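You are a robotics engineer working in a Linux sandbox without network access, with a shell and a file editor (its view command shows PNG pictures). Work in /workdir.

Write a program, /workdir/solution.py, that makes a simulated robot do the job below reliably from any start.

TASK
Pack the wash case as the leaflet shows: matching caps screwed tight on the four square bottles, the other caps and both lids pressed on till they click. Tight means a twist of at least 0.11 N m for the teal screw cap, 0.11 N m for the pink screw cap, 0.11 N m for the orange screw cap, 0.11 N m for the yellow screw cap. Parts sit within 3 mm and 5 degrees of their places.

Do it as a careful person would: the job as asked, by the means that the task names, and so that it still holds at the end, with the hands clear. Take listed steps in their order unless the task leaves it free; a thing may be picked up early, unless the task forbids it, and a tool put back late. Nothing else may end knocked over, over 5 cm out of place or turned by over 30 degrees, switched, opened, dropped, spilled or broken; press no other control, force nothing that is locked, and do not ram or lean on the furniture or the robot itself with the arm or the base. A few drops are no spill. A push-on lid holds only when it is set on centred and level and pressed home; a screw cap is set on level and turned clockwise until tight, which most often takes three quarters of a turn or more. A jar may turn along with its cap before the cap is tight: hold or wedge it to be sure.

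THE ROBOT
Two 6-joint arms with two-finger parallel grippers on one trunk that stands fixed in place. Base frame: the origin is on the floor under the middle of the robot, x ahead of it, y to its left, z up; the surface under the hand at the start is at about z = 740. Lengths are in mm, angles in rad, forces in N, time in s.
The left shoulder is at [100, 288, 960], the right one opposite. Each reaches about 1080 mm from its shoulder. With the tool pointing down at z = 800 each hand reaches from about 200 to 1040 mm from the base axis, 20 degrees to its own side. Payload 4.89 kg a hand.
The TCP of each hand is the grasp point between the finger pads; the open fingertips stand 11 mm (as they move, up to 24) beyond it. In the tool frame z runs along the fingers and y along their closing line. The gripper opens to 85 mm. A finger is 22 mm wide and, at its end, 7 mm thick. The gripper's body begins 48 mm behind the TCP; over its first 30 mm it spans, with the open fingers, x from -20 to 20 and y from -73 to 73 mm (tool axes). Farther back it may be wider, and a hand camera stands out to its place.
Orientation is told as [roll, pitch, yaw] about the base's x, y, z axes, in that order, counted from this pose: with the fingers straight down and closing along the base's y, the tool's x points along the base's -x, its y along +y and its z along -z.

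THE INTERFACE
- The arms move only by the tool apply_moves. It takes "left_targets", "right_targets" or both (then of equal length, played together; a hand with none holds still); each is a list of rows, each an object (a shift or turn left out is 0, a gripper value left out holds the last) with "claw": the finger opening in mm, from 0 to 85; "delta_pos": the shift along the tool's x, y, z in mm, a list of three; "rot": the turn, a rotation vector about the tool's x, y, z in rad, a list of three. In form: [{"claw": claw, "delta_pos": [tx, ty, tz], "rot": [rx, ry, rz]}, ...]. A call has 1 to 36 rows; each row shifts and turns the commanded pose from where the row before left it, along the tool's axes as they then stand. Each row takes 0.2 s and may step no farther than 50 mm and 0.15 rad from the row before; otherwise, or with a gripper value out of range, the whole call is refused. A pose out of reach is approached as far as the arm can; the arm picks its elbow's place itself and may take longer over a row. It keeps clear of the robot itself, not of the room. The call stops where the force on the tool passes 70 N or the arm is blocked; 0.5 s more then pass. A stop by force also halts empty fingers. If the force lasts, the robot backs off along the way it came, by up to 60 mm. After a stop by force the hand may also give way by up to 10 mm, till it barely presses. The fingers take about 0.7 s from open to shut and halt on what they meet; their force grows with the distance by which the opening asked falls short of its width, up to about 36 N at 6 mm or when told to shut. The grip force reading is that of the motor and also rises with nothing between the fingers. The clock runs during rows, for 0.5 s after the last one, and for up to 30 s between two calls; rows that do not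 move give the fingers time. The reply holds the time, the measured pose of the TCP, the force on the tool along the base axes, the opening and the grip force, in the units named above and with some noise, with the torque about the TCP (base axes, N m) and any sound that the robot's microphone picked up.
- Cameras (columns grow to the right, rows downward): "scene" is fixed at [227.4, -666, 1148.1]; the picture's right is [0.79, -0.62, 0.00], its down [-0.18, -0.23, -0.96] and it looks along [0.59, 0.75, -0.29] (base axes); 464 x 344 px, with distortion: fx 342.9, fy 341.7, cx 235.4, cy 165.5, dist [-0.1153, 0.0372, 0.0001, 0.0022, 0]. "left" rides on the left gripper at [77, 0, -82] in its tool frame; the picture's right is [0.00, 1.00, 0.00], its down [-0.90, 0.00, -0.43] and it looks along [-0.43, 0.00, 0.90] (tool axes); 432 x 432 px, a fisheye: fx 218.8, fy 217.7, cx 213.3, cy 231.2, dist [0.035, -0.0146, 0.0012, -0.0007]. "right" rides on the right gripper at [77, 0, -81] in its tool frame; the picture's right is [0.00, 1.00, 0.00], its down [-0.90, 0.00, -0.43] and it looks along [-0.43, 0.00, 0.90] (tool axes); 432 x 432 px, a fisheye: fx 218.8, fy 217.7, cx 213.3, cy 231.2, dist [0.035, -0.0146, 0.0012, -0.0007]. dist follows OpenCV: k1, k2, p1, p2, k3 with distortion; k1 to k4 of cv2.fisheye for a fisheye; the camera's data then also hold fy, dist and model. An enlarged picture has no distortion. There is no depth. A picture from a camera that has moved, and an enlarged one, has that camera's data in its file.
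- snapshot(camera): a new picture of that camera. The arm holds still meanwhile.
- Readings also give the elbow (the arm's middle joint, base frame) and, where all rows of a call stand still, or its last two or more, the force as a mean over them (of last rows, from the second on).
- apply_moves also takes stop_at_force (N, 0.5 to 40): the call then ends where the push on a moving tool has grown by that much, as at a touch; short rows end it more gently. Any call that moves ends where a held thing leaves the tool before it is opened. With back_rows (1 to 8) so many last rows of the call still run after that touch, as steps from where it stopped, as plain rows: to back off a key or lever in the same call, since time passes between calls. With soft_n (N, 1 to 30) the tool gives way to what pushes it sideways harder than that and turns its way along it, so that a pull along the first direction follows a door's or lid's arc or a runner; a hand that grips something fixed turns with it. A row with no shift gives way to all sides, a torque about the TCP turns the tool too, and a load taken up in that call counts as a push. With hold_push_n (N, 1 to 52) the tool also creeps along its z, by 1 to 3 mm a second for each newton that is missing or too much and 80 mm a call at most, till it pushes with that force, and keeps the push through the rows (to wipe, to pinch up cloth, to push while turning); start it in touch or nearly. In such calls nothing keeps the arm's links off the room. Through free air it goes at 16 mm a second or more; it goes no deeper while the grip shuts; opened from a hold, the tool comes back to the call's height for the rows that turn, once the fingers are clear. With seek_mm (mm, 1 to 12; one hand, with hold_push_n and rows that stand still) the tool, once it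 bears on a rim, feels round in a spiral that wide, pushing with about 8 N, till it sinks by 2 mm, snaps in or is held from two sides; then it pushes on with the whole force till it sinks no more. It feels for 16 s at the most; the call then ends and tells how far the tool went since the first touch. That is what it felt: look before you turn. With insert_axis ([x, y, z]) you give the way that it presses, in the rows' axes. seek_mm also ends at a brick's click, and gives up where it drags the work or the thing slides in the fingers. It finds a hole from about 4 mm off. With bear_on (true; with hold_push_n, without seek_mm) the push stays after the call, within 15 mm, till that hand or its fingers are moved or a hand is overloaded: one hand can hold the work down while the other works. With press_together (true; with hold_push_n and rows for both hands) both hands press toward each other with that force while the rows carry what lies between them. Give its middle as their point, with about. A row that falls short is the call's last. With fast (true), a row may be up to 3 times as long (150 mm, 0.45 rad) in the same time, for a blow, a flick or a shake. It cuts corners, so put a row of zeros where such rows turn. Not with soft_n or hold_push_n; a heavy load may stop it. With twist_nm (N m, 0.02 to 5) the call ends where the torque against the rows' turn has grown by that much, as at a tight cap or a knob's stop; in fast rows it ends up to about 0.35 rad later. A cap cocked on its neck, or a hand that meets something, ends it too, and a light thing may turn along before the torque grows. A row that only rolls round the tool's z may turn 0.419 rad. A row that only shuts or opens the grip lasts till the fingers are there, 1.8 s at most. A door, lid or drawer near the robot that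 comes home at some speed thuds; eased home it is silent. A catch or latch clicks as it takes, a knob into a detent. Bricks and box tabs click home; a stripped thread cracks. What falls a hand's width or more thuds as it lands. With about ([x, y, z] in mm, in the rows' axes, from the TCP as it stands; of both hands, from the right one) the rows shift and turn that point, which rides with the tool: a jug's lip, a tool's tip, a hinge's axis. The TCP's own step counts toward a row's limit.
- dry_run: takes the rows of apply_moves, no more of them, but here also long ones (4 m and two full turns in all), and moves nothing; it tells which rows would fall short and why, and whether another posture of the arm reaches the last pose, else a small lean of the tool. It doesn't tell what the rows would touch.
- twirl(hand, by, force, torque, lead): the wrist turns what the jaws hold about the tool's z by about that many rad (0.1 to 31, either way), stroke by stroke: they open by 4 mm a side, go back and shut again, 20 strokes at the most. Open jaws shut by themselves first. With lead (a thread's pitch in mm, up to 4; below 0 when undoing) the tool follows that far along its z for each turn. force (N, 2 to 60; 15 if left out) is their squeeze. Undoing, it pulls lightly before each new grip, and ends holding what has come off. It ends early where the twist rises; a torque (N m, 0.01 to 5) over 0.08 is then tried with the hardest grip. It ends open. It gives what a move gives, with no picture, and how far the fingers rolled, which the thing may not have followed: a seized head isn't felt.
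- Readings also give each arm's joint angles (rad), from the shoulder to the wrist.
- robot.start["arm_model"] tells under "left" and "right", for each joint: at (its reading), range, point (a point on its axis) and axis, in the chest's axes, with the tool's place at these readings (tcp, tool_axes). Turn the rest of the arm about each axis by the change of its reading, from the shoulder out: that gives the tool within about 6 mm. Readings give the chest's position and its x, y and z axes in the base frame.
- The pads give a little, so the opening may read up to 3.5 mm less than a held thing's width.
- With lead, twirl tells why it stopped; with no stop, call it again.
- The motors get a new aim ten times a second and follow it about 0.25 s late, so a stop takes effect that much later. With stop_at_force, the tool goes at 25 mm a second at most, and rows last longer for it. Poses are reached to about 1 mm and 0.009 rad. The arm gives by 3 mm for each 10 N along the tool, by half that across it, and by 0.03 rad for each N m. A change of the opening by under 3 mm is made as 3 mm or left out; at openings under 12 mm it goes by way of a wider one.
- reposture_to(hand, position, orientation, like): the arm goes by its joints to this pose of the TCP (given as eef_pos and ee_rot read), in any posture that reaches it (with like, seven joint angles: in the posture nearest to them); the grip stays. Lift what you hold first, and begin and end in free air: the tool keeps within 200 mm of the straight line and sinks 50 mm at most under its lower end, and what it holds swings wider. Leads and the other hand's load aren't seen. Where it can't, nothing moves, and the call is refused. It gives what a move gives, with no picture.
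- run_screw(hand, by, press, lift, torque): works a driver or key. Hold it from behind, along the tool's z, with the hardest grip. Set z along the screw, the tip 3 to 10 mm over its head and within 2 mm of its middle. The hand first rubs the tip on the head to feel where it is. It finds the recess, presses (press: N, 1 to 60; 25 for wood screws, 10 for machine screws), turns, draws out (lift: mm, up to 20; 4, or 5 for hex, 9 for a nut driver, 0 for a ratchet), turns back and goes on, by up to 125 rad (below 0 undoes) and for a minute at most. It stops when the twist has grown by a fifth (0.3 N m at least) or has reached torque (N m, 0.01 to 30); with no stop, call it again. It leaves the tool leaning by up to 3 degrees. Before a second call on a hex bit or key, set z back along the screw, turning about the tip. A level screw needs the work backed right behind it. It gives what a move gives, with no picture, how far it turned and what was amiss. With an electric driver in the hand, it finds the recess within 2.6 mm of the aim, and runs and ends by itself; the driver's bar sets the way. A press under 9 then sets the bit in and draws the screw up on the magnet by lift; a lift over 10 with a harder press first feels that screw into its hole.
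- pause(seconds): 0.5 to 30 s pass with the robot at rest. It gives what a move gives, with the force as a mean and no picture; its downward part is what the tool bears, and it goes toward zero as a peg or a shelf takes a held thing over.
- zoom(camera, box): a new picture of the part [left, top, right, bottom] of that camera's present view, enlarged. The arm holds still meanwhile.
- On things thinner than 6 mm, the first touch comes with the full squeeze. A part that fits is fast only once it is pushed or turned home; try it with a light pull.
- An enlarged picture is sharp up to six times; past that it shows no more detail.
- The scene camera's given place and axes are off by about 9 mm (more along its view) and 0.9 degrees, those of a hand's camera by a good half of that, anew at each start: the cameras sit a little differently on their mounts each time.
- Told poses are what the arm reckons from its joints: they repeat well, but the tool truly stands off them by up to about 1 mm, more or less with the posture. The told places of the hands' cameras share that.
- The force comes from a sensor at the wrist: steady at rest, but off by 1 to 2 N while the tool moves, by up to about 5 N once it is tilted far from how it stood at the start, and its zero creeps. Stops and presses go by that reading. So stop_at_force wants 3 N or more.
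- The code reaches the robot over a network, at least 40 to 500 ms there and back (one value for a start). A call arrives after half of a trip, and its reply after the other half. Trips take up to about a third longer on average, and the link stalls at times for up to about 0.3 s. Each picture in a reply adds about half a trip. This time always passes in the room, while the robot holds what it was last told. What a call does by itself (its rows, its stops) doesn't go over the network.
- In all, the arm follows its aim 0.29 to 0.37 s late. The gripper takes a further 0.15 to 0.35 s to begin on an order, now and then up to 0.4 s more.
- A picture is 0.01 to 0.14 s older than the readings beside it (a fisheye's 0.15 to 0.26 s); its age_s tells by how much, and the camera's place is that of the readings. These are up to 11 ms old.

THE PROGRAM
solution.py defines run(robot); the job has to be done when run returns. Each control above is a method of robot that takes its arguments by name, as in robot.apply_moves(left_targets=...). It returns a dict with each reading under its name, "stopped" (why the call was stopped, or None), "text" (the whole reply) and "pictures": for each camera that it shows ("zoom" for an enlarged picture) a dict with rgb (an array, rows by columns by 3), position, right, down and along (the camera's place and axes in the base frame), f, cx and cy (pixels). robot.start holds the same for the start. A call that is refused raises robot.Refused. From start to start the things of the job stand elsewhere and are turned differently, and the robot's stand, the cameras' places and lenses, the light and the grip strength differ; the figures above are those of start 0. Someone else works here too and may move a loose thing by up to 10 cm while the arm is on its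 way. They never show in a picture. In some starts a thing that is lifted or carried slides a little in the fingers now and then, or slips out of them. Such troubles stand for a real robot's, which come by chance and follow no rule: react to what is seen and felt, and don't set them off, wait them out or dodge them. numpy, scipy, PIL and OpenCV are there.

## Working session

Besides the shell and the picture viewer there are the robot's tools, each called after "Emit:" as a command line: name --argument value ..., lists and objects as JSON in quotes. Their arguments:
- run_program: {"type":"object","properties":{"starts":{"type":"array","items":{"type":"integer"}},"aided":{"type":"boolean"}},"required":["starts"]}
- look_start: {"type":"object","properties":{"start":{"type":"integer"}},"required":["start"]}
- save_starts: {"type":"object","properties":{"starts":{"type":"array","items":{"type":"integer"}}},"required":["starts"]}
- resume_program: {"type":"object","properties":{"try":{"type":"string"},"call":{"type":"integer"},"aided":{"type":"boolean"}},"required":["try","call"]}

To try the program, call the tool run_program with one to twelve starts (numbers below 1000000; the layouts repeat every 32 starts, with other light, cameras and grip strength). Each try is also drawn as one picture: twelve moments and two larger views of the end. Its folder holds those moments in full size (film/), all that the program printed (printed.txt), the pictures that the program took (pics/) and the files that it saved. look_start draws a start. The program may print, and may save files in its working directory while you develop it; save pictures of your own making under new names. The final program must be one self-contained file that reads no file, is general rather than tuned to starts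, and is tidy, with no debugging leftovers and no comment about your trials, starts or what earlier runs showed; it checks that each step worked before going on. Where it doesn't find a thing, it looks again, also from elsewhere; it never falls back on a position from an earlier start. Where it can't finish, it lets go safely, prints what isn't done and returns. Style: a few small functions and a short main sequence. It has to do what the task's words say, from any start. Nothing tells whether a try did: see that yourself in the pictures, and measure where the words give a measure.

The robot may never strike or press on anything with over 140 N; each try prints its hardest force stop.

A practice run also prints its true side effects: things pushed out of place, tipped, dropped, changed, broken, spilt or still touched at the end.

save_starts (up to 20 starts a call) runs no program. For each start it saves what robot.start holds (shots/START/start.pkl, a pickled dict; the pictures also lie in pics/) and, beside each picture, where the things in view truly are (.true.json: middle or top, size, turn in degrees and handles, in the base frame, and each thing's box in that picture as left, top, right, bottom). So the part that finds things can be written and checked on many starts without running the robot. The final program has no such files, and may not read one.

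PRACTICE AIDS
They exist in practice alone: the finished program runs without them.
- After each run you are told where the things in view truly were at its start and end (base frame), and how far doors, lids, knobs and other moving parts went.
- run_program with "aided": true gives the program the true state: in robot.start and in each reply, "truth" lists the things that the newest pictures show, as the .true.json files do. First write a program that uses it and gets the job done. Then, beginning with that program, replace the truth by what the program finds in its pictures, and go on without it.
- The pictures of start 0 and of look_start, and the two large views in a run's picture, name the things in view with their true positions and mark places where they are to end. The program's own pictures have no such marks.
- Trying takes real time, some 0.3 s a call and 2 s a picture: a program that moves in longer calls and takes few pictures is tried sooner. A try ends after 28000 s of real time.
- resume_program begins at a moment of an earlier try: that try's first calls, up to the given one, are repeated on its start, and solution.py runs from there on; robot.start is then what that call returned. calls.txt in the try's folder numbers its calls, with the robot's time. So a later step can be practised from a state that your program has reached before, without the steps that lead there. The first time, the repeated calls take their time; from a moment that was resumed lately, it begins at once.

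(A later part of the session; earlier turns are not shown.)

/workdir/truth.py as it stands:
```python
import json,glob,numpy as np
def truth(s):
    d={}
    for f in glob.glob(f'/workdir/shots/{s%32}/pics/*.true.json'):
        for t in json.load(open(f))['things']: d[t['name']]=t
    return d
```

```bash
cd /workdir && cat src/g_work.py src/y_debug.py e9.py; cat show.py lib.py
```

```text
# ---------------------------------------------------------------- choosing what to do

def best_target(scene, side, part, grip, targets, later=0):
    """(effort, target) for the easiest of the part's target poses; later is the effort that each brings after it."""
    costs = later + reaching(side, np.array(targets) @ grip, width(part, grip) + 8, *scene.obstacles(part),
                             moved(inv(grip), part.corners))
    return costs.min(), targets[costs.argmin()]


def suits(part, grip):
    """Whether the part can be made fast from that grip; caps need a hand that stands square."""
    lean = np.arccos(min(-grip[2, 2], 1))
    if part.fixing == 'screw':
        return lean < 0.04 and norm(grip[:2, 3]) < 2
    return lean < (MOST_TILT if part.fixing == 'pocket' else 0.2)


def best_home(scene, side, part, grip):
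    """(effort, target) for putting the part into the case from that grip."""
    if not suits(part, grip):
        return np.inf, None
    return best_target(scene, side, part, grip, turned(scene.case.pose @ part.place, part.repeats))


def free_spots(scene, part):
    """Clear places on the table, near the part, from which an upright hand can take it home."""
    grip = pose((0, 0, part.tips + fingertip(30))) @ DOWN
    sides = [side for side in SIDES if best_home(scene, side, part, grip)[0] < 12] or SIDES
    spots = lattice((420, -250, TABLE), (870, 470, TABLE), 30)
    gaps = np.min([thing.distance(spots + (0, 0, 10)) for thing in scene.things(part)], 0) - part.radius
    costs = np.min([strain(side, np.array([pose(spot + (0, 0, 160)) @ DOWN for spot in spots])) for side in sides], 0)
    costs += np.maximum(70 - gaps, 0) / 10 + norm(spots - part.centre, axis=1) / 200
    good = (spots[index] for index in np.argsort(costs) if np.isfinite(costs[index]) and gaps[index] > 15
            and any(best_target(scene, side, part, grip, turned(pose(spots[index]), 8))[0] < 4 for side in sides))
    return [spot for _, spot in zip(range(10), good)]


def best_rest(scene, side, part, grip, spots):
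    """(effort, target) for setting the part down on one of the spots; lying, it must suit the grip that follows."""
    if not spots:
        return np.inf, None
    up, later = best_up(grip), 0
    targets = [target for spot in spots for target in turned(pose(spot) @ resting(part, up), 12)]
    if up[2] < 0.9:
        later = np.min([reaching(hand, np.array(targets) @ after, width(part, after) + 9, *scene.obstacles(part))
                        for after in grips(part, up) if best_up(after)[2] > 0.9 for hand in SIDES], 0)
    return best_target(scene, side, part, grip, targets, later)


def pick_options(scene, part):
    """(effort, side, grip) for each way to take the part, the easiest first."""
    choices, options = list(grips(part, part.pose[2, :3])), []
    for side, across in product(SIDES, {round(width(part, grip)) for grip in choices}):
        chosen = [grip for grip in choices if round(width(part, grip)) == across]
        tools, (things, ground) = part.pose @ np.array(chosen), scene.obstacles(part)
        costs = reaching(side, tools, across + 9, things, ground)
        costs += hindrance(np.array([overhead(tool) for tool in tools]), part.centre, things)
        options += [(cost, side, grip) for cost, grip in zip(costs, chosen) if np.isfinite(cost)]
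    return sorted(options, key=lambda option: option[0])


def easiest(part, options, setting_down):
    """(side, grip) of the option that is easiest together with the effort setting_down(side, grip), or None."""
    best, choice, tried = np.inf, None, set()
    for cost, side, grip in options:
        kind = side, round(width(part, grip)), *np.round(best_up(grip) @ grip[:3, :3], 1)
        if cost < best and kind not in tried:
            tried.add(kind)
            total = cost + setting_down(side, grip)
            if total < best:
                best, choice = total, (side, grip)
    return choice


def choose_grip(scene, part):
    """(side, grip) for the way home; else to a spot where the part is more upright; else to any clear spot."""
    options = pick_options(scene, part)
    choice = easiest(part, options, lambda side, grip: best_home(scene, side, part, grip)[0])
    spots = [] if choice else free_spots(scene, part)
    for some in [option for option in options if best_up(option[2])[2] > min(part.pose[2, 2] + 0.2, 0.9)], options:
        choice = choice or easiest(part, some, lambda side, grip: best_rest(scene, side, part, grip, spots)[0])
    if not choice:
        raise Trouble('no hand can get at it')
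    return choice


# ---------------------------------------------------------------- handling

MOST_TROUBLES = 10
TIGHT = 0.16  # N m; 0.11 is asked for


def take(scene, part):
    """Closes the fingers of the best placed arm on the part, looking at it on the way down; returns that arm."""
    side, grip = choose_grip(scene, part)
    arm, across = scene.use(side), width(part, grip)
    scene.travel(arm, overhead(part.pose @ grip), 85)
    look_at(scene, arm, part, 6)
    arm.claw(across + 9)
    over = moved(part.pose, part.corners)[:, 2].max() + fingertip(across) + 8 - (part.pose @ grip)[2, 3]
    arm.lower(raised(part.pose @ grip, over))
    look_at(scene, arm, part, 3)
    arm.lower(raised(part.pose @ grip, over / 2))
    arm.lower(part.pose @ grip)
    arm.claw(0)
    if not -4.5 < arm.opening - across < 2:
        raise Trouble('the fingers did not close on it')
    look_at_grip(scene, arm, part, grip)
    return arm


def release(arm):
    """Opens the fingers a little and draws the hand straight up."""
    part, arm.load = arm.load, None
    arm.claw(arm.opening + 8 if part is None else width(part, arm.grip) + 8)
    arm.move(overhead(arm.pose))


def set_aside(scene, arm):
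    """Sets the load down on a clear spot of the table."""
    part = arm.load
    cost, target = best_rest(scene, arm.side, part, arm.grip, free_spots(scene, part))
    if not np.isfinite(cost):
        raise Trouble('there is no room to set it down')
    scene.travel(arm, overhead(target @ arm.grip, arm.carried()))
    with suppress(Trouble):
        look_in_hand(scene, arm)
    if not arm.feel(raised(target @ arm.grip, 8)):
        arm.feel(raised(target @ arm.grip, -4), 3, 1.5)
    release(arm)
    part.pose = target


def bring_over(scene, arm):
    """Carries the load over its place and returns the pose that it is to get in the case, or None."""
    part = arm.load
    for _ in range(3):
        cost, target = best_home(scene, arm.side, part, arm.grip)
        if not np.isfinite(cost):
            return None
        place = inv(scene.case.pose) @ target
        scene.travel(arm, overhead(target @ arm.grip, arm.carried()))
        view = look_in_hand(scene, arm, [moved(scene.case.pose, scene.case.corners)])
        if not look_at_case(scene, view):
            search_case(scene, arm)
        elif suits(part, arm.grip):
            return place
    raise Trouble('the case does not stay in its place')


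def sink(arm, z, bears):
    """Lowers the load till it bears, at last feeling round for the way in; tells whether it got to within bears of z."""
    for force, seeking in (6, False), (10, False), (6, True):
        if seeking:
            arm.play([{}] * 4, hold_push_n=8, seek_mm=3, insert_axis=(-arm.pose[2, :3]).tolist())
        touched = arm.feel(at_height(arm.pose, z - 10), force, 2.5)
        if arm.clicked or arm.pose[2, 3] - z < bears:
            return touched
    return False


def insert(scene, arm, place):
    """Lowers the load into its pocket or onto its neck till it bears."""
    part, arm.clicked = arm.load, False
    below = [thing for thing in scene.parts if thing.packed] if part is scene.parts[-1] else [part.host or scene.case]
    depth = max(thing.pose[2, 3] + thing.height for thing in below) - TABLE - place[2, 3]
    for _ in range(3):
        arm.lower(raised(scene.case.pose @ place @ arm.grip, depth + 22))
        if not look_at_case(scene, look_in_hand(scene, arm, [surroundings(scene.case.pose @ place, depth)])):
            raise Trouble('the case has moved')
        goal = scene.case.pose @ place @ arm.grip
        arm.lower(raised(goal, depth + 12))
        arm.lower(raised(goal, depth + 4))
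        if sink(arm, goal[2, 3], BEARS[part.fixing]):
            return
        arm.move(raised(arm.pose, 4), at_height(arm.pose, goal[2, 3] + depth + 15))
    raise Trouble('it does not go in')


def screw(scene, arm, cap):
    """Runs the cap down its thread, and then turns it in small steps till the wrist reads the twist that it needs."""
    stopped = arm.read(arm.robot.twirl(hand=arm.side, by=25, force=25, torque=TIGHT, lead=4))
    if not stopped or arm.opening < width(cap, arm.grip):
        raise Trouble('it does not take hold')
    down = (scene.case.pose @ cap.place @ arm.grip)[2, 3] + 1
    back = min(posture(arm.side, arm.pose[None])[2][0] + 2, 0)  # room for the last joint to turn on
    arm.lower(at_height(arm.pose, down) @ pose(yaw=back))
    unloaded = arm.moment[2]
    arm.claw(0)
    arm.play([{'rot': [0, 0, 0.008]}] * 30, twist_nm=TIGHT / 2)
    for step in np.geomspace(0.005, 0.05, 30):
        arm.play([{'rot': [0, 0, step]}, {}, {}])
        if arm.moment[2] - unloaded > TIGHT:
            return
    raise Trouble('it does not get tight')


def push(arm):
    """Presses harder and harder, unless the hand slides down, and eases off; tells whether a click was heard."""
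    floor = arm.pose[2, 3] - 4
    for _ in range(20):
        if arm.clicked or arm.force[2] > 45 or arm.pose[2, 3] < floor:
            break
        arm.play([{'delta_pos': (-2 * arm.pose[2, :3]).tolist()}, {}, {}])
    arm.play([{}] * 8, hold_push_n=4)
    return arm.clicked


def press(scene, arm, part):
    """Presses a cap or lid home: in the grip, and where that is too weak with the shut fingertips on its top."""
    part.packed = push(arm)
    release(arm)
    if not part.packed:
        top = moved(scene.case.pose @ part.place, (0, 0, part.height + fingertip(0)))
        tool = pose(top, coordinates(arm.side, arm.pose)[3]) @ DOWN
        arm.move(overhead(tool), opening=0)
        arm.lower(raised(tool, 12))
        part.packed = arm.feel(raised(tool, -5), shift=2.5) and push(arm)
        arm.move(overhead(arm.pose))
    if not part.packed:
        raise Trouble('it does not click')


def set_in(scene, part):
    """Sets the part on its place, by way of the table if it has to be turned or passed to the other hand."""
    for _ in range(5):
        if part.pose is None:
            raise Trouble('it is not to be seen')
        if not part.facing_known:
            find_open_end(scene, part)
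        arm = take(scene, part)
        arm.load, part.brought = part, True
        arm.move(raised(arm.pose, 10), overhead(arm.pose, arm.carried()))
        place = bring_over(scene, arm)
        if place is not None:
            insert(scene, arm, place)
            arm.load = None
            return arm
        set_aside(scene, arm)
    raise Trouble('no grip on it will do')


def pack(scene, part):
    """Sets the part on its place and makes it fast; a screw cap that is on its neck already stays there."""
    there = part.brought and lies_at_home(scene, part)
    arm = take(scene, part) if there and part.fixing == 'screw' else set_in(scene, part)
    if part.fixing == 'snap':
        press(scene, arm, part)
    else:
        if part.fixing == 'screw':
            screw(scene, arm, part)
        release(arm)
        if offset_from_home(scene, arm, part, SEEN / 2) > 3:
            raise Trouble('it does not sit in its place')
        part.packed = True
    scene.follow_case()


def let_go(scene):
    """Sets down what a hand holds and draws both hands up."""
    for arm in scene.arms.values():
        if arm.load:
            arm.move(overhead(arm.pose, arm.carried(), 1))
            set_aside(scene, arm)
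        elif arm.pose[2, 3] < SAFE + 20:
            release(arm)


# ---------------------------------------------------------------- the job

def run(robot):
    scene = Scene(robot)
    for troubles in range(MOST_TROUBLES):
        try:
            let_go(scene)
            survey(scene, fallen=troubles > 0)
            for part in scene.unpacked():
                pack(scene, part)
            break
        except (Trouble, robot.Refused) as trouble:
            print(f'{(scene.unpacked() or scene.parts[-1:])[0].name}: {trouble}')
    with suppress(Trouble, robot.Refused):
        let_go(scene)
        for arm in scene.arms.values():
            scene.travel(arm, arm.first, 85)
    left = [part.name for part in scene.unpacked()]
    print('Not done: ' + ', '.join(left) if left else 'The wash case is packed.')


# ================================================================ DEBUG (not in the final program)
import pickle, time, traceback, sys
np.set_printoptions(suppress=True, precision=2, linewidth=200)
LOG, T0, TAG, SC = [], time.time(), ['start'], []
OUT = open('log.txt', 'w')
def say(*a):
    print('%4.0f' % (time.time() - T0), *a, file=OUT, flush=True)
_view = Arm.view
def _logged_view(self, picture):
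    view = _view(self, picture)
    LOG.append(dict(tag=TAG[0], hand=self.side, pic=picture, pose=(self.pose[:3, 3], self.pose[:3, :3]), width=self.opening,
                    mount=self.camera.mount.copy(), wood=self.camera.wood.copy(), grip=self.grip, load=self.load and self.load.name,
                    things={t.name: t.pose for t in SC[0].things()}, fits=[]))
    view.entry, view.n = LOG[-1], len(LOG) - 1
    return view
Arm.view = _logged_view
_init = Scene.__init__
def _logged_init(self, robot):
    _init(self, robot); SC.append(self)
Scene.__init__ = _logged_init
_fit = fit
def fit(thing, views, slack, others=(), reach=5.0, axes=np.eye(4), calibrate=False):
    before = thing.pose; c = thing.centre
    q = _fit(thing, views, slack, others, reach, axes, calibrate)
    who = sys._getframe(1).f_code.co_name
    if who == 'check': who = sys._getframe(2).f_code.co_name
    if who == '<genexpr>': say('   view q=%.2f' % q); return q
    if who != 'agreement' or sys._getframe(2).f_code.co_name == 'stays' and q < 0.5:
        turn = Rotation.from_matrix(thing.pose[:3, :3] @ before[:3, :3].T).as_rotvec()
        say('   FIT', who, thing.name, '#%d' % views[-1].n, 'q=%.2f' % q, 'd', (thing.centre - c) @ axes[:3, :3], 'deg', np.degrees(turn @ axes[:3, :3]), 'at', thing.centre.round(1))
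        views[-1].entry['fits'].append((who, thing.name, before, thing.pose, q))
    return q
_hollowness = hollowness
def hollowness(view, cap, z):
    h = _hollowness(view, cap, z); say('   hollow', z, round(float(h), 2)); return h
_read = Arm.read
def _logged_read(self, reply):
    stopped = _read(self, reply)
    who = [f.name for f in traceback.extract_stack()[:-1] if f.name not in ('play', '<module>', '_run', 'run', 'wrapper', 'pack')][-2:]
    extra = [l for l in reply['text'].splitlines() if l and not l.startswith(('left_', 'right_', 'time_s', 'chest', 'left joints', 'right joints'))]
    self.n = getattr(SC[0], 'n', 0) if SC else 0
    if stopped or 'heard' in reply['text'] or 'short' in reply['text'] or set(who) & {'screw', 'press', 'push', 'sink'}:
        say('  ', '>'.join(who), 't=%.1f' % reply['time_s'], self.side[0], self.pose[:3, 3], 'w', self.opening, 'F', self.force, 'Mz', self.moment[2], '|', ' '.join(extra)[:300])
    return stopped
Arm.read = _logged_read
def _traced(name):
    f = globals()[name]
    def wrapper(*a, **k):
        part = [x for x in a if isinstance(x, Part)]
        if name in ('pack', 'survey'):
            TAG[0] = part[0].name if part else name
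        say('==' if name in ('pack', 'survey') else ' -', name, *[p.name for p in part])
        try:
            r = f(*a, **k)
        except Trouble as e:
            if name in ('pack', 'survey', 'let_go'): say('!! TROUBLE', TAG[0], e)
            raise
        if name == 'choose_grip': say('   grip', r[0], r[1][:3, 3], 'fingers', r[1][:3, 2], 'yaw', coordinates(r[0], part[0].pose @ r[1])[3:])
        if name == 'survey': say('   mounts', [np.r_[a.camera.mount[:3, 3], 1000 * Rotation.from_matrix(a.camera.mount[:3, :3]).as_rotvec()] for a in SC[0].arms.values()])
        if name == 'survey': say('   found', [(p.name, None if p.pose is None else p.centre.round().astype(int).tolist()) for p in SC[0].parts if not p.packed], 'case', SC[0].case.centre)
        return r
    globals()[name] = wrapper
for _n in 'pack survey let_go choose_grip set_aside search_case find_open_end lies_at_home'.split():
    _traced(_n)
MOST_TROUBLES = 6
_run = run
def run(robot):
    try:
        _run(robot)
    except Exception:
        traceback.print_exc(); say('!! CRASH', traceback.format_exc())
    scene = SC[0]
    pickle.dump(LOG + [dict(tag='end', poses={t.name: t.pose for t in scene.things()}, t={t['name']: t for t in robot.start.get('truth', [])},
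                            cams={s: (a.camera.mount, a.camera.wood) for s, a in scene.arms.items()})], open('log.pkl', 'wb'))
    say('END')
import os
START = int(os.getcwd().split('start')[-1]) if 'start' in os.getcwd() else 0
say('cwd', os.getcwd())
_push = push
def push(arm):
    if arm.opening > 10 and not arm.clicked and FORCE_TIPS:
        say('   (grip press skipped)'); arm.play([{}] * 8, hold_push_n=4); return arm.clicked
    return _push(arm)
_run2 = run
def run(robot):
    global FORCE_TIPS
    FORCE_TIPS = int(robot.start['pictures']['scene']['rgb'].astype(int).sum()) % 2 == 0
    say('FORCE_TIPS', FORCE_TIPS)
    _run2(robot)
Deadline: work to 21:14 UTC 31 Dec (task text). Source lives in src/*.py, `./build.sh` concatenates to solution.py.
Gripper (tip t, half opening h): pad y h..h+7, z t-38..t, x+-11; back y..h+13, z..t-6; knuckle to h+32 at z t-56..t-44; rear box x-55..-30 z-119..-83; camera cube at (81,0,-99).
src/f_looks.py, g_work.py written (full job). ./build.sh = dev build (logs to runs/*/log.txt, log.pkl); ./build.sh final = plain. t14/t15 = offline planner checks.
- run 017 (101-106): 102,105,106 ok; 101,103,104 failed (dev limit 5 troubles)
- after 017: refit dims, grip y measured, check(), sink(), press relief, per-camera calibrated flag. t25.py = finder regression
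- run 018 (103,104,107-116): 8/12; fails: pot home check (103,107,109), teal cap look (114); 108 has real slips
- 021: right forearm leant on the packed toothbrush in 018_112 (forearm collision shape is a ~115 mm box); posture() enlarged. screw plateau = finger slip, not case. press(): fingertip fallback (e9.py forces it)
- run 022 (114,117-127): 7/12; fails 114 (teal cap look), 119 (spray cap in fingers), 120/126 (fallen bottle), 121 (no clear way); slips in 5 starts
# show.py run n n n ... : logged views with the fitted outlines
from lib import *
import sys
def logged(run):
    V,cams,L=load(glob.glob(f'/workdir/runs/{run}*/log.pkl')[0])
    for h in cams: cams[h].mount,cams[h].wood=L[-1]['cams'][h]
    return V,cams,L
def scene_at(L,n):
    sc=FS()
    for t in (sc.case,sc.leaflet,sc.wall,sc.clutter,*sc.parts): t.pose=L[n]['things'].get(t.name)
    return sc,{t.name:t for t in (sc.case,*sc.parts)}
def picture(V,L,n,sc_=1):
    sc,T=scene_at(L,n); ts=[]
    for who,name,before,after,q in L[n]['fits']: T[name].pose=after; ts.append(T[name])
    return draw(V[n],ts,sc.opaque(),sc=sc_,txt='%d '%n+' '.join('%s %.2f'%(f[1][:8],f[4]) for f in L[n]['fits']))
if __name__=='__main__':
    ims=[]; run=None
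    for a in sys.argv[1:]:
        if '_' in a: V,cams,L=logged(a)
        else: ims.append(picture(V,L,int(a)))
    grid(ims,'v/a.png',3 if len(ims)!=4 else 2)
import pickle,glob,time
for _f in sorted(glob.glob('/workdir/src/[a-g]_*.py')): exec(compile(open(_f).read(),_f,'exec'))
from grid import grid
from truth import truth
np.set_printoptions(suppress=True,precision=3,linewidth=170)
def load(f,cams=None):
    L=pickle.load(open(f,'rb')); cams=cams or dict(left=Camera(),right=Camera()); V=[]
    for e in L:
        if e.get('hand') in cams:
            T=np.eye(4); T[:3,3],T[:3,:3]=e['pose']; v=View(e['pic'],cams[e['hand']],T,e['width']); v.tag=e['tag']; v.hand=e['hand']; V.append(v)
        else: V.append(None)
    return V,cams,L
def draw(view,things,others=(),gain=None,sc=1,txt='',reach=1):
    im=view.rgb[:,:,::-1]; im=np.clip(im*(gain or 130/np.median(im[...,1])),0,255).astype(np.uint8)
    im=cv2.resize(im,None,fx=sc,fy=sc,interpolation=cv2.INTER_CUBIC)
    for t in things:
        for c,p,d in visible_edges(view,t,[o for o in others if o is not t]):
            o,m,cl,px=nearest_edges(view,c,p,d,reach)
            for q,k,mm in zip((view.project(p)+.5)*sc-.5,cl,m): cv2.circle(im,tuple(np.int32(q*16)),8,(0,255,0) if k>.5 and abs(mm)<.4+px else (0,0,255),-1,cv2.LINE_AA,4)
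    cv2.putText(im,txt,(3,14),0,0.5,(0,255,255),1)
    return im
def yaw_of(T): return np.degrees(np.arctan2(T[1,0],T[0,0]))
def tpose(t): return pose((*t['centre'][:2],t['foot_top_z'][0]),np.radians(t['yaw']))
NAMES={'toothbrush':'travel toothbrush'}
def setup(s,run='010'):
    V,cams,L=load(glob.glob(f'/workdir/runs/{run}_start{s}/log.pkl')[0]); tr=L[-1]['t']
    learn_wood(V[:6]); learn_wood(V[24:28]); case=Case()
    for vs in (V[6:9],V[28:31]):
        case.pose=tpose(tr['wash case']); fit(case,vs,(10,10,.5,.003,.003,.1),reach=10,calibrate=True)
    return V,cams,tr,case
class FS(Scene):
    opaque=Scene.things
    def __init__(s):
        s.case, s.leaflet, s.parts = Case(), leaflet(), parts_in_order()
        s.wall = Thing('wall', [box(None, (-200, 0, -50), (1400, 300, 900))]); s.wall.pose=pose((0, 590, TABLE))
        s.clutter = Thing("another job's things", [box(None, (300, -400, 0), (1200, 0, 50))])
        s.wall.opaque=s.clutter.opaque=[]
        s.table = Thing('table', [box(None, (200, -900, -50), (1400, 900, 0))]); s.table.pose=pose((0, 0, TABLE))
def loadrun(f):
    V,cams,L=load(f if f.endswith('pkl') else glob.glob(f'/workdir/runs/{f}/log.pkl')[0]); E=L[-1]
    for h in cams: cams[h].mount,cams[h].wood=E['cams'][h]
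    for v,e in zip(V,L):
        if v: v.e=e
    sc=FS()
    for t in (sc.case,sc.leaflet,sc.wall,sc.clutter,*sc.parts): t.pose=E['poses'].get(t.name)
    return [v for v in V if v],sc,E
```

```bash
cd /workdir && grep -H FORCE_TIPS runs/022_*/log.txt; for s in 117 118 122 123 124 125 127; do echo == $s; grep -A8 'grip press skipped' runs/022_start$s/log.txt | cut -c1-190 | head -0; grep -c 'grip press skipped' runs/022_start$s/log.txt; done
```

```text
runs/022_start114/log.txt:   0 FORCE_TIPS True
runs/022_start117/log.txt:   0 FORCE_TIPS True
runs/022_start118/log.txt:   0 FORCE_TIPS False
runs/022_start119/log.txt:   0 FORCE_TIPS True
runs/022_start120/log.txt:   0 FORCE_TIPS False
runs/022_start121/log.txt:   0 FORCE_TIPS False
runs/022_start122/log.txt:   0 FORCE_TIPS False
runs/022_start123/log.txt:   0 FORCE_TIPS True
runs/022_start124/log.txt:   0 FORCE_TIPS False
runs/022_start125/log.txt:   0 FORCE_TIPS True
runs/022_start126/log.txt:   0 FORCE_TIPS True
runs/022_start127/log.txt:   0 FORCE_TIPS True
== 117
3
== 118
0
== 122
0
== 123
3
== 124
0
== 125
4
== 127
4
```

```bash
cd /workdir && cat t25.py t27.py t15.py; ls runs | tr '\n' ' '
```

```text
# finder regression: first survey of each run against where the run then found the parts
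from show import *
import show
_s=sightings
def sightings(scene,top,part,prior,fallen):
    f=_s(scene,top,part,prior,fallen); M[part.name]=sorted([round(float(m),2) for m,_,p in f])[::-1][:2]
    return f
import lib; lib.sightings=sightings
for run in sys.argv[1:]:
    V,cams,L=logged(run); n=[i for i,e in enumerate(L) if e['tag'] not in('survey','start')][0]
    S=[v for v in V[:n] if v.picture.get('model')=='fisheye'][-12:]; ref=L[n]['things']; M={}
    sc=FS(); sc.case.pose=ref['wash case']; sc.leaflet.pose=ref.get('leaflet'); find_parts(sc,TopView(S),False)
    print(run,[(p.name,None if p.pose is None or p.name not in ref else round(float(norm(p.centre-moved(ref[p.name],p.middle))),1)) for p in sc.parts if p.pose is None or p.name not in ref or norm(p.centre-moved(ref[p.name],p.middle))>2],{k:v for k,v in M.items() if k in('cream pot','white pot lid','spray bottle') or v[0]<1.1})
# planner check on the scenes that runs found
from show import *
from t15 import chain
for run in sys.argv[1:]:
    L=pickle.load(open(f'{run}/log.pkl','rb'))
    n=next(n for n,e in enumerate(L) if 'bottle' in e['tag']); sc,T=scene_at(L,n); out=[]; t0=time.time()
    ymax=max(p.centre[1] for p in sc.parts if p.pose is not None)
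    for p in sc.parts:
        if p.pose is None: out.append('-'); continue
        if 'tube' in p.name and abs(p.pose[2,2])<.5:
            keep=p.pose; a=chain(sc,p); p.pose=keep@pose((0,0,p.height),roll=PI); out.append('[%s|%s]'%(a,chain(sc,p)))
        else: out.append(chain(sc,p))
        p.packed=True; sc.follow_case()
    print(run[5:],'%.0fs'%(time.time()-t0),'wall',sc.wall.pose[1,3],'ymax %.0f'%ymax,' '.join(out),flush=True)
from lib import *
import sys
def prep(s,upto):
    tr=truth(s); sc=FS(); sc.case.pose=tpose(tr['wash case']); sc.wall.pose[1,3]=max(576,max(t['centre'][1] for t in tr.values())+60); sc.leaflet.pose=pose((950,0,TABLE))
    for i,p in enumerate(sc.parts):
        n=NAMES.get(p.name,p.name)
        if n in tr: p.pose=tpose(tr[n])
        p.packed=i<upto
    sc.follow_case(); return sc,tr
def chain(sc,p):
    txt=''
    try:
        for k in range(4):
            side,grip=choose_grip(sc,p); c,t=best_home(sc,side,p,grip); txt+='%s%d'%(side[0],round(np.degrees(np.arccos(min(1,-(p.pose@grip)[2,2])))))
            if np.isfinite(c): return txt
            c,p.pose=best_rest(sc,side,p,grip,free_spots(sc,p)); txt+='>'
        return txt+'LOOP'
    except Trouble as e: return txt+'FAIL'
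if __name__=='__main__':
  rng=np.random.default_rng(int(sys.argv[1]))
  for s in range(int(sys.argv[1]),32,4):
    sc,tr=prep(s,13); p=sc.parts[13]; out=[]; t0=time.time()
    for n in ('teal screw cap','pink screw cap','lotion bottle','lip balm','soap case'):
        c=tr[n]['centre']; yaw=rng.uniform(-PI,PI); p.pose=pose((*c[:2],TABLE),yaw)@resting(p,(1,0,0))
        if sc.leaflet.distance(p.centre[None])[0]<20: continue
        t=chain(sc,p); out.append(t+(' %s'%[c[:2],round(np.degrees(yaw)),sc.wall.pose[1,3]] if 'FAIL' in t or 'LOOP' in t else ''))
    print(s,'%.0fs'%(time.time()-t0),' | '.join(out),flush=True)
002_start1 004_start0 005_start26 006_start26 007_start26 008_start26 009_start26 010_start10 010_start2 010_start36 010_start45 010_start61 010_start9 011_start26 012_start26 012_start31 013_start26 013_start31 014_start26 015_start26 016_start100 016_start26 017_start101 017_start102 017_start103 017_start104 017_start105 017_start106 018_start103 018_start104 018_start107 018_start108 018_start109 018_start110 018_start111 018_start112 018_start113 018_start114 018_start115 018_start116 019_start103 020_start103 021_start112 022_start114 022_start117 022_start118 022_start119 022_start120 022_start121 022_start122 022_start123 022_start124 022_start125 022_start126 022_start127 
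```

```bash
cd /workdir && sed -n '/== pack green tube cap/,$p' runs/022_start125/log.txt | grep -v 'FIT' | cut -c1-200 | tail -120
```

```text
1281 == pack green tube cap
1281  - find_open_end green tube cap
1287    hollow 48.3 1.43
1287  - choose_grip green tube cap
1287    grip left [16.12  0.   39.12] fingers [-0.71 -0.   -0.71] yaw [0.71 0.79 0.  ]
1304  - set_aside
1323    set_aside>feel t=1149.0 l [583.6 230.6 778.3] w 22.1 F [3.1 2.2 0.5] Mz -0.22 | stopped in row 8 (left hand): the force on the tool changed by as much as was asked; the commanded pose now lies
1325  - choose_grip green tube cap
1325    grip left [ 0.    0.   38.67] fingers [ 0.  0. -1.] yaw [-0.  0.  0.]
1358    sink>feel t=1183.5 l [561.7 -70.9 832. ] w 22.1 F [0.9 0.2 2.5] Mz 0.02 | stopped in row 23 (left hand): the force on the tool changed by as much as was asked; the commanded pose now lies on t
1358    (grip press skipped)
1363    press>push t=1185.8 l [561.8 -71.  832. ] w 22.1 F [0.5 0.2 3.7] Mz 0.03 | 
1366    press>move t=1190.1 l [561.9 -70.9 890. ] w 0.0 F [0.6 0.2 0.7] Mz 0.0 | 
1370    press>feel t=1193.9 l [562.6 -71.4 866. ] w 0.0 F [0.6 0.6 1.9] Mz 0.02 | stopped in row 8 (left hand): the force on the tool changed by as much as was asked; the commanded pose now lies on th
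1372    push>push t=1195.2 l [562.8 -71.6 865.8] w 0.0 F [0.2 0.6 5.5] Mz 0.02 | 
1375    push>push t=1196.6 l [563.2 -72.3 865.9] w 0.0 F [-0.1  0.6  9.3] Mz 0.03 | 
1378    push>push t=1198.0 l [563.  -72.2 865.7] w 0.0 F [ 0.3  0.8 13. ] Mz 0.02 | 
1381    push>push t=1199.3 l [563.7 -72.8 865.3] w 0.0 F [-0.7  1.2 17.1] Mz 0.03 | 
1384    push>push t=1200.7 l [563.8 -72.9 865.1] w 0.0 F [-1.1  1.5 21.6] Mz 0.04 | 
1387    push>push t=1202.0 l [564.1 -72.7 865.1] w 0.0 F [-1.5  1.4 23.5] Mz 0.04 | 
1390    push>push t=1203.4 l [563.7 -72.5 864.2] w 0.0 F [-2.2  1.8 26. ] Mz 0.02 | heard: snap
1394    push>push t=1205.7 l [563.2 -72.2 865. ] w 0.0 F [0.2 1.  3.4] Mz 0.01 | 
1396    press>move t=1207.1 l [562.2 -71.6 888.6] w 0.0 F [0.8 0.6 0.4] Mz 0.03 | 
1396 == pack white pot lid
1396  - choose_grip white pot lid
1396    grip right [-0.   -0.   25.97] fingers [ 0.  0. -1.] yaw [ 0.26  0.   -0.  ]
1430    sink>feel t=1241.2 r [508.7 -78.4 813.8] w 39.1 F [-0.2 -0.3  0.3] Mz -0.03 | stopped in row 5 (right hand): the force on the tool changed by as much as was asked; the commanded pose now lies 
1433    sink>feel t=1242.8 r [509.1 -78.2 809.4] w 39.1 F [ 0.  -0.5  0.9] Mz -0.03 | stopped in row 5 (right hand): the force on the tool changed by as much as was asked; the commanded pose now lies 
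1433    (grip press skipped)
1438    press>push t=1245.1 r [509.3 -78.4 809.3] w 39.1 F [ 0.3 -0.1  2.9] Mz -0.03 | 
1441    press>move t=1250.1 r [509.7 -78.6 883.8] w 0.0 F [ 0.2  0.  -0.3] Mz -0.04 | 
1446    press>feel t=1255.3 r [510.  -78.1 821.8] w 0.0 F [0.  0.  1.6] Mz -0.04 | stopped in row 7 (right hand): the force on the tool changed by as much as was asked; the commanded pose now lies on 
1449    push>push t=1256.7 r [510.1 -78.  821.6] w 0.0 F [-0.7 -0.4  5.5] Mz -0.04 | 
1451    push>push t=1258.0 r [510.3 -78.  821.5] w 0.0 F [-1.4 -1.2 10.2] Mz -0.04 | 
1454    push>push t=1259.4 r [510.1 -78.  821.3] w 0.0 F [ 0.1 -0.8 14.2] Mz -0.04 | 
1456    push>push t=1260.7 r [510.3 -78.2 820.2] w 0.0 F [-2.6 -2.3 18.2] Mz -0.02 | heard: snap
1460    push>push t=1263.1 r [510.  -78.2 820.4] w 0.0 F [ 0.2 -1.   5.1] Mz -0.03 | 
1462    press>move t=1264.6 r [510.1 -78.3 882.8] w 0.0 F [ 0.2 -0.2 -0.2] Mz -0.04 | 
1462 == pack purple spray cap
1462  - choose_grip purple spray cap
1462    grip right [ 0.    0.   29.16] fingers [ 0.  0. -1.] yaw [0.26 0.   0.  ]
1492    sink>feel t=1293.6 r [455.1 -86.5 836.7] w 27.5 F [ 0.7 -0.4  0.7] Mz -0.02 | stopped in row 10 (right hand): the force on the tool changed by as much as was asked; the commanded pose now lies
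1495    sink>feel t=1294.9 r [454.9 -86.5 835.4] w 27.5 F [ 0.4 -0.4 -0.5] Mz -0.04 | stopped in row 4 (right hand): the force on the tool changed by as much as was asked; the commanded pose now lies 
1540    insert>sink t=1312.7 r [455.5 -87.6 830.8] w 27.5 F [0.  0.9 6. ] Mz -0.05 | the right tool went since the first touch: [0.0, -1.6, 0.0]
1542    sink>feel t=1313.9 r [455.2 -88.1 831. ] w 27.5 F [0.3 1.5 1.5] Mz -0.04 | stopped in row 3 (right hand): the force on the tool changed by as much as was asked; the commanded pose now lies on 
1542    (grip press skipped)
1547    press>push t=1316.2 r [455.1 -88.  830.9] w 27.5 F [-0.1  1.2  4.1] Mz -0.04 | 
1551    press>move t=1321.2 r [454.7 -86.8 883.7] w 0.0 F [ 0.4 -0.5 -0.5] Mz -0.05 | 
1555    press>feel t=1325.3 r [454.6 -87.2 850.8] w 0.0 F [ 0.1 -0.4  1.8] Mz -0.03 | stopped in row 8 (right hand): the force on the tool changed by as much as was asked; the commanded pose now lies 
1558    push>push t=1326.7 r [454.9 -87.  850.6] w 0.0 F [ 0.  -0.5  5.6] Mz -0.03 | 
1561    push>push t=1328.0 r [455.1 -87.  850.5] w 0.0 F [-0.3 -0.6 10.2] Mz -0.04 | 
1563    push>push t=1329.4 r [455.3 -87.2 850.3] w 0.0 F [-0.6 -0.1 14.9] Mz -0.03 | 
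1567    push>push t=1330.7 r [455.1 -86.6 850.1] w 0.0 F [-1.1 -0.9 19.9] Mz -0.03 | 
1569    push>push t=1332.1 r [455.  -86.8 848.8] w 0.0 F [-2.3 -0.8 20.5] Mz -0.04 | heard: snap
1573    push>push t=1334.4 r [454.7 -87.  849.3] w 0.0 F [0.1 0.2 3.4] Mz -0.03 | 
1575    press>move t=1335.8 r [454.5 -87.1 883.1] w 0.0 F [0.8 0.2 0. ] Mz -0.04 | 
1575 == pack clear lid
1575  - choose_grip clear lid
1575    grip right [  0.     0.   119.78] fingers [ 0.  0. -1.] yaw [-0.01 -0.   -0.  ]
1611    sink>feel t=1365.6 r [546.9 -40.9 879.2] w 16.0 F [-0.4  0.5  1.5] Mz -0.03 | stopped in row 36 (right hand): the force on the tool changed by as much as was asked; the commanded pose now lies
1611    (grip press skipped)
1616    press>push t=1367.9 r [546.9 -40.8 879.1] w 16.0 F [0.1 0.2 3.3] Mz -0.03 | 
1620    press>move t=1372.9 r [546.4 -41.2 924.3] w 0.0 F [0.3 0.2 0.2] Mz -0.05 | 
1624    press>feel t=1376.7 r [546.8 -41.  898.7] w 0.0 F [0.4 0.2 1.4] Mz -0.03 | stopped in row 7 (right hand): the force on the tool changed by as much as was asked; the commanded pose now lies on 
1627    push>push t=1378.0 r [546.8 -40.9 898.6] w 0.0 F [ 0.1 -0.2  5.4] Mz -0.03 | 
1630    push>push t=1379.4 r [546.8 -40.7 898.5] w 0.0 F [-0.9 -0.8  9.8] Mz -0.03 | 
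1633    push>push t=1380.7 r [546.9 -40.6 898.4] w 0.0 F [-1.6 -1.5 14.3] Mz -0.03 | 
1636    push>push t=1382.1 r [546.9 -40.1 898.2] w 0.0 F [-1.7 -1.  17.7] Mz -0.04 | 
1639    push>push t=1383.4 r [546.3 -40.8 897.4] w 0.0 F [-3.3 -2.2 19.4] Mz -0.03 | heard: snap
1644    push>push t=1385.8 r [546.3 -40.8 897.5] w 0.0 F [-0.1 -0.6  5.1] Mz -0.04 | 
1645    press>move t=1387.1 r [546.4 -40.9 921.6] w 0.0 F [ 0.   0.2 -0.2] Mz -0.05 | 
1645  - let_go
1649 END
```

```bash
cd /workdir && grep -H 'left the tool' runs/*/log.txt | cut -c1-170; grep -H 'TROUBLE' runs/01[78]*/log.txt runs/022*/log.txt | cut -c1-150
```

```text
runs/018_start108/log.txt: 205    set_in>move t=216.4 l [695.8 322.9 916.1] w 0.0 F [-0.1 -0.2 -0.2] Mz 0.0 | stopped in row 7 (left hand): the held thing left the tool; 
runs/018_start108/log.txt:1102    set_in>move t=984.5 l [939.8 220.5 908.8] w 0.0 F [-0.7 -0.5  0.1] Mz 0.02 | heard: thud stopped in row 8 (left hand): the held thing le
runs/022_start117/log.txt: 227    travel>move t=207.3 l [738.2 164.3 916. ] w 0.0 F [ 0.3 -0.4  0.2] Mz 0.02 | heard: thud stopped in row 8 (left hand): the held thing le
runs/022_start117/log.txt:1471    set_in>move t=1197.8 l [870.3 228.6 889.2] w 0.0 F [0.  0.1 1. ] Mz 0.0 | stopped in row 7 (left hand): the held thing left the tool; th
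runs/022_start120/log.txt: 297    set_in>move t=272.6 r [470.5 116.5 915.7] w 0.0 F [ 1.6 -0.6  0.2] Mz 0.01 | heard: thud stopped in row 8 (right hand): the held thing l
runs/022_start120/log.txt:1415    set_in>move t=1229.3 l [684.4 294.3 887.3] w 0.0 F [-1.1  0.8 -1.7] Mz -0.14 | stopped in row 8 (left hand): the held thing left the too
runs/022_start121/log.txt: 248    set_in>move t=233.1 l [545.5 121.2 915.2] w 0.0 F [ 0.7 -0.9 -0.7] Mz -0.02 | stopped in row 7 (left hand): the held thing left the tool
runs/022_start121/log.txt:1215    set_in>move t=1085.4 l [1002.1  340.3  910.4] w 22.4 F [-1.4 -0.7  0.6] Mz 0.08 | heard: thud stopped in row 8 (left hand): the held thi
runs/022_start125/log.txt: 211    set_in>move t=192.3 l [765.3 190.1 916.4] w 0.0 F [0.  0.2 0.2] Mz 0.01 | stopped in row 8 (left hand): the held thing left the tool; th
runs/022_start125/log.txt:1121    set_in>move t=939.7 l [630.8 288.  916.6] w 0.0 F [-0.3  0.1  0.4] Mz -0.02 | heard: thud stopped in row 8 (left hand): the held thing l
runs/022_start126/log.txt: 182    travel>move t=156.3 l [629.5 243.5 915.6] w 0.0 F [-0.4  0.  -0.6] Mz 0.01 | heard: thud stopped in row 13 (left hand): the held thing l
runs/017_start101/log.txt: 151 !! TROUBLE shampoo bottle it does not go in
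runs/017_start101/log.txt: 271 !! TROUBLE shampoo bottle it does not go in
runs/017_start101/log.txt: 544 !! TROUBLE lotion bottle it does not go in
runs/017_start101/log.txt:1758 !! TROUBLE green tube cap the left arm did not get there: out of reach
runs/017_start101/log.txt:2073 !! TROUBLE clear lid the right arm did not get there: out of reach
runs/017_start102/log.txt: 940 !! TROUBLE spray bottle it does not sit in its place
runs/017_start102/log.txt: 997 !! TROUBLE spray bottle it does not sit in its place
runs/017_start103/log.txt:  47 !! TROUBLE survey the left camera could not be calibrated
runs/017_start103/log.txt: 237 !! TROUBLE shower gel bottle it does not sit in its place
runs/017_start103/log.txt: 433 !! TROUBLE teal screw cap something is in the way
runs/017_start103/log.txt: 480 !! TROUBLE teal screw cap it is not to be seen
runs/017_start103/log.txt: 521 !! TROUBLE teal screw cap it is not to be seen
runs/017_start104/log.txt:  56 !! TROUBLE survey the left camera could not be calibrated
runs/017_start104/log.txt:1430 !! TROUBLE white pot lid it is not to be seen in the fingers
runs/017_start104/log.txt:1698 !! TROUBLE clear lid it is not to be seen in the fingers
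runs/017_start104/log.txt:1748 !! TROUBLE clear lid it is not to be seen in the fingers
runs/017_start104/log.txt:1801 !! TROUBLE clear lid it is not to be seen in the fingers
runs/017_start106/log.txt: 296 !! TROUBLE lotion bottle it does not go in
runs/017_start106/log.txt:1346 !! TROUBLE green tube cap it is not where it was seen
runs/017_start106/log.txt:1545 !! TROUBLE green tube cap the right arm did not get there: out of reach
runs/018_start103/log.txt: 279 !! TROUBLE teal screw cap it is not where it was seen
runs/018_start103/log.txt: 861 !! TROUBLE yellow screw cap it does not get tight
runs/018_start103/log.txt:1028 !! TROUBLE cream pot it does not sit in its place
runs/018_start103/log.txt:1067 !! TROUBLE cream pot it is not to be seen
runs/018_start103/log.txt:1106 !! TROUBLE cream pot it is not to be seen
runs/018_start103/log.txt:1148 !! TROUBLE cream pot it is not to be seen
runs/018_start107/log.txt: 998 !! TROUBLE cream pot it does not sit in its place
runs/018_start107/log.txt:1045 !! TROUBLE cream pot it is not to be seen
runs/018_start107/log.txt:1093 !! TROUBLE cream pot it is not to be seen
runs/018_start107/log.txt:1145 !! TROUBLE cream pot it is not to be seen
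runs/018_start107/log.txt:1193 !! TROUBLE cream pot it is not to be seen
runs/018_start107/log.txt:1238 !! TROUBLE cream pot it is not to be seen
runs/018_start108/log.txt: 205 !! TROUBLE shower gel bottle the part slipped out of the fingers
runs/018_start108/log.txt:1102 !! TROUBLE cream pot the part slipped out of the fingers
runs/018_start108/log.txt:1597 !! TROUBLE white pot lid it does not click
runs/018_start109/log.txt: 446 !! TROUBLE pink screw cap it is not where it was seen
runs/018_start109/log.txt: 951 !! TROUBLE cream pot it does not sit in its place
runs/018_start109/log.txt: 995 !! TROUBLE cream pot it is not to be seen
runs/018_start109/log.txt:1038 !! TROUBLE cream pot it is not to be seen
runs/018_start109/log.txt:1080 !! TROUBLE cream pot it is not to be seen
runs/018_start109/log.txt:1123 !! TROUBLE cream pot it is not to be seen
runs/018_start110/log.txt: 301 !! TROUBLE teal screw cap it is not where it was seen
runs/018_start112/log.txt: 952 !! TROUBLE cream pot it does not sit in its place
runs/018_start112/log.txt: 997 !! TROUBLE cream pot it is not where it was seen
runs/018_start112/log.txt:1040 !! TROUBLE cream pot it is not where it was seen
runs/018_start112/log.txt:1098 !! TROUBLE cream pot it does not sit in its place
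runs/018_start114/log.txt: 293 !! TROUBLE teal screw cap it is not where it was seen
runs/018_start114/log.txt: 341 !! TROUBLE teal screw cap it is not where it was seen
runs/018_start114/log.txt: 390 !! TROUBLE teal screw cap it is not where it was seen
runs/018_start114/log.txt: 441 !! TROUBLE teal screw cap it is not where it was seen
runs/018_start114/log.txt: 493 !! TROUBLE teal screw cap it is not where it was seen
runs/018_start114/log.txt: 549 !! TROUBLE teal screw cap it is not where it was seen
runs/018_start115/log.txt: 898 !! TROUBLE cream pot it does not sit in its place
runs/018_start115/log.txt:1281 !! TROUBLE white pot lid it does not sit in its place
runs/018_start115/log.txt:1336 !! TROUBLE white pot lid it does not sit in its place
runs/022_start114/log.txt: 302 !! TROUBLE teal screw cap it is not where it was seen
runs/022_start114/log.txt: 348 !! TROUBLE teal screw cap it is not where it was seen
runs/022_start114/log.txt: 394 !! TROUBLE teal screw cap it is not where it was seen
runs/022_start114/log.txt: 440 !! TROUBLE teal screw cap it is not where it was seen
runs/022_start114/log.txt: 483 !! TROUBLE teal screw cap it is not where it was seen
runs/022_start114/log.txt: 532 !! TROUBLE teal screw cap it is not where it was seen
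runs/022_start117/log.txt: 227 !! TROUBLE shower gel bottle the part slipped out of the fingers
runs/022_start117/log.txt:1471 !! TROUBLE purple spray cap the part slipped out of the fingers
runs/022_start118/log.txt: 294 !! TROUBLE teal screw cap it is not where it was seen
runs/022_start119/log.txt: 326 !! TROUBLE teal screw cap it is not where it was seen
runs/022_start119/log.txt:1351 !! TROUBLE purple spray cap it is not to be seen in the fingers
runs/022_start119/log.txt:1402 !! TROUBLE purple spray cap it is not to be seen in the fingers
runs/022_start119/log.txt:1451 !! TROUBLE purple spray cap it is not to be seen in the fingers
runs/022_start119/log.txt:1499 !! TROUBLE purple spray cap it is not to be seen in the fingers
runs/022_start119/log.txt:1553 !! TROUBLE purple spray cap it is not to be seen in the fingers
runs/022_start120/log.txt:  73 !! TROUBLE survey the left camera could not be calibrated
runs/022_start120/log.txt: 297 !! TROUBLE shower gel bottle the part slipped out of the fingers
runs/022_start120/log.txt: 341 !! TROUBLE shower gel bottle it is not where it was seen
runs/022_start120/log.txt: 385 !! TROUBLE shower gel bottle it is not where it was seen
runs/022_start120/log.txt: 433 !! TROUBLE shower gel bottle it is not where it was seen
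runs/022_start120/log.txt:1415 !! TROUBLE green tube cap the part slipped out of the fingers
runs/022_start121/log.txt:  91 !! TROUBLE survey the left camera could not be calibrated
runs/022_start121/log.txt: 248 !! TROUBLE shampoo bottle the part slipped out of the fingers
runs/022_start121/log.txt:1215 !! TROUBLE cream pot the part slipped out of the fingers
runs/022_start121/log.txt:1216 !! TROUBLE survey there is no clear way for the arm
runs/022_start121/log.txt:1217 !! TROUBLE survey there is no clear way for the arm
runs/022_start121/log.txt:1218 !! TROUBLE survey there is no clear way for the arm
runs/022_start123/log.txt: 788 !! TROUBLE yellow screw cap it is not where it was seen
runs/022_start123/log.txt:1157 !! TROUBLE soap case there is no clear way for the arm
runs/022_start125/log.txt: 211 !! TROUBLE shower gel bottle the part slipped out of the fingers
runs/022_start125/log.txt: 605 !! TROUBLE orange screw cap it is not where it was seen
runs/022_start125/log.txt:1121 !! TROUBLE soap case the part slipped out of the fingers
runs/022_start126/log.txt: 182 !! TROUBLE conditioner bottle the part slipped out of the fingers
runs/022_start126/log.txt: 221 !! TROUBLE conditioner bottle it is not where it was seen
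runs/022_start126/log.txt: 261 !! TROUBLE conditioner bottle it is not where it was seen
runs/022_start126/log.txt: 303 !! TROUBLE conditioner bottle it is not where it was seen
runs/022_start126/log.txt: 341 !! TROUBLE conditioner bottle it is not where it was seen
runs/022_start126/log.txt: 381 !! TROUBLE conditioner bottle it is not where it was seen
```

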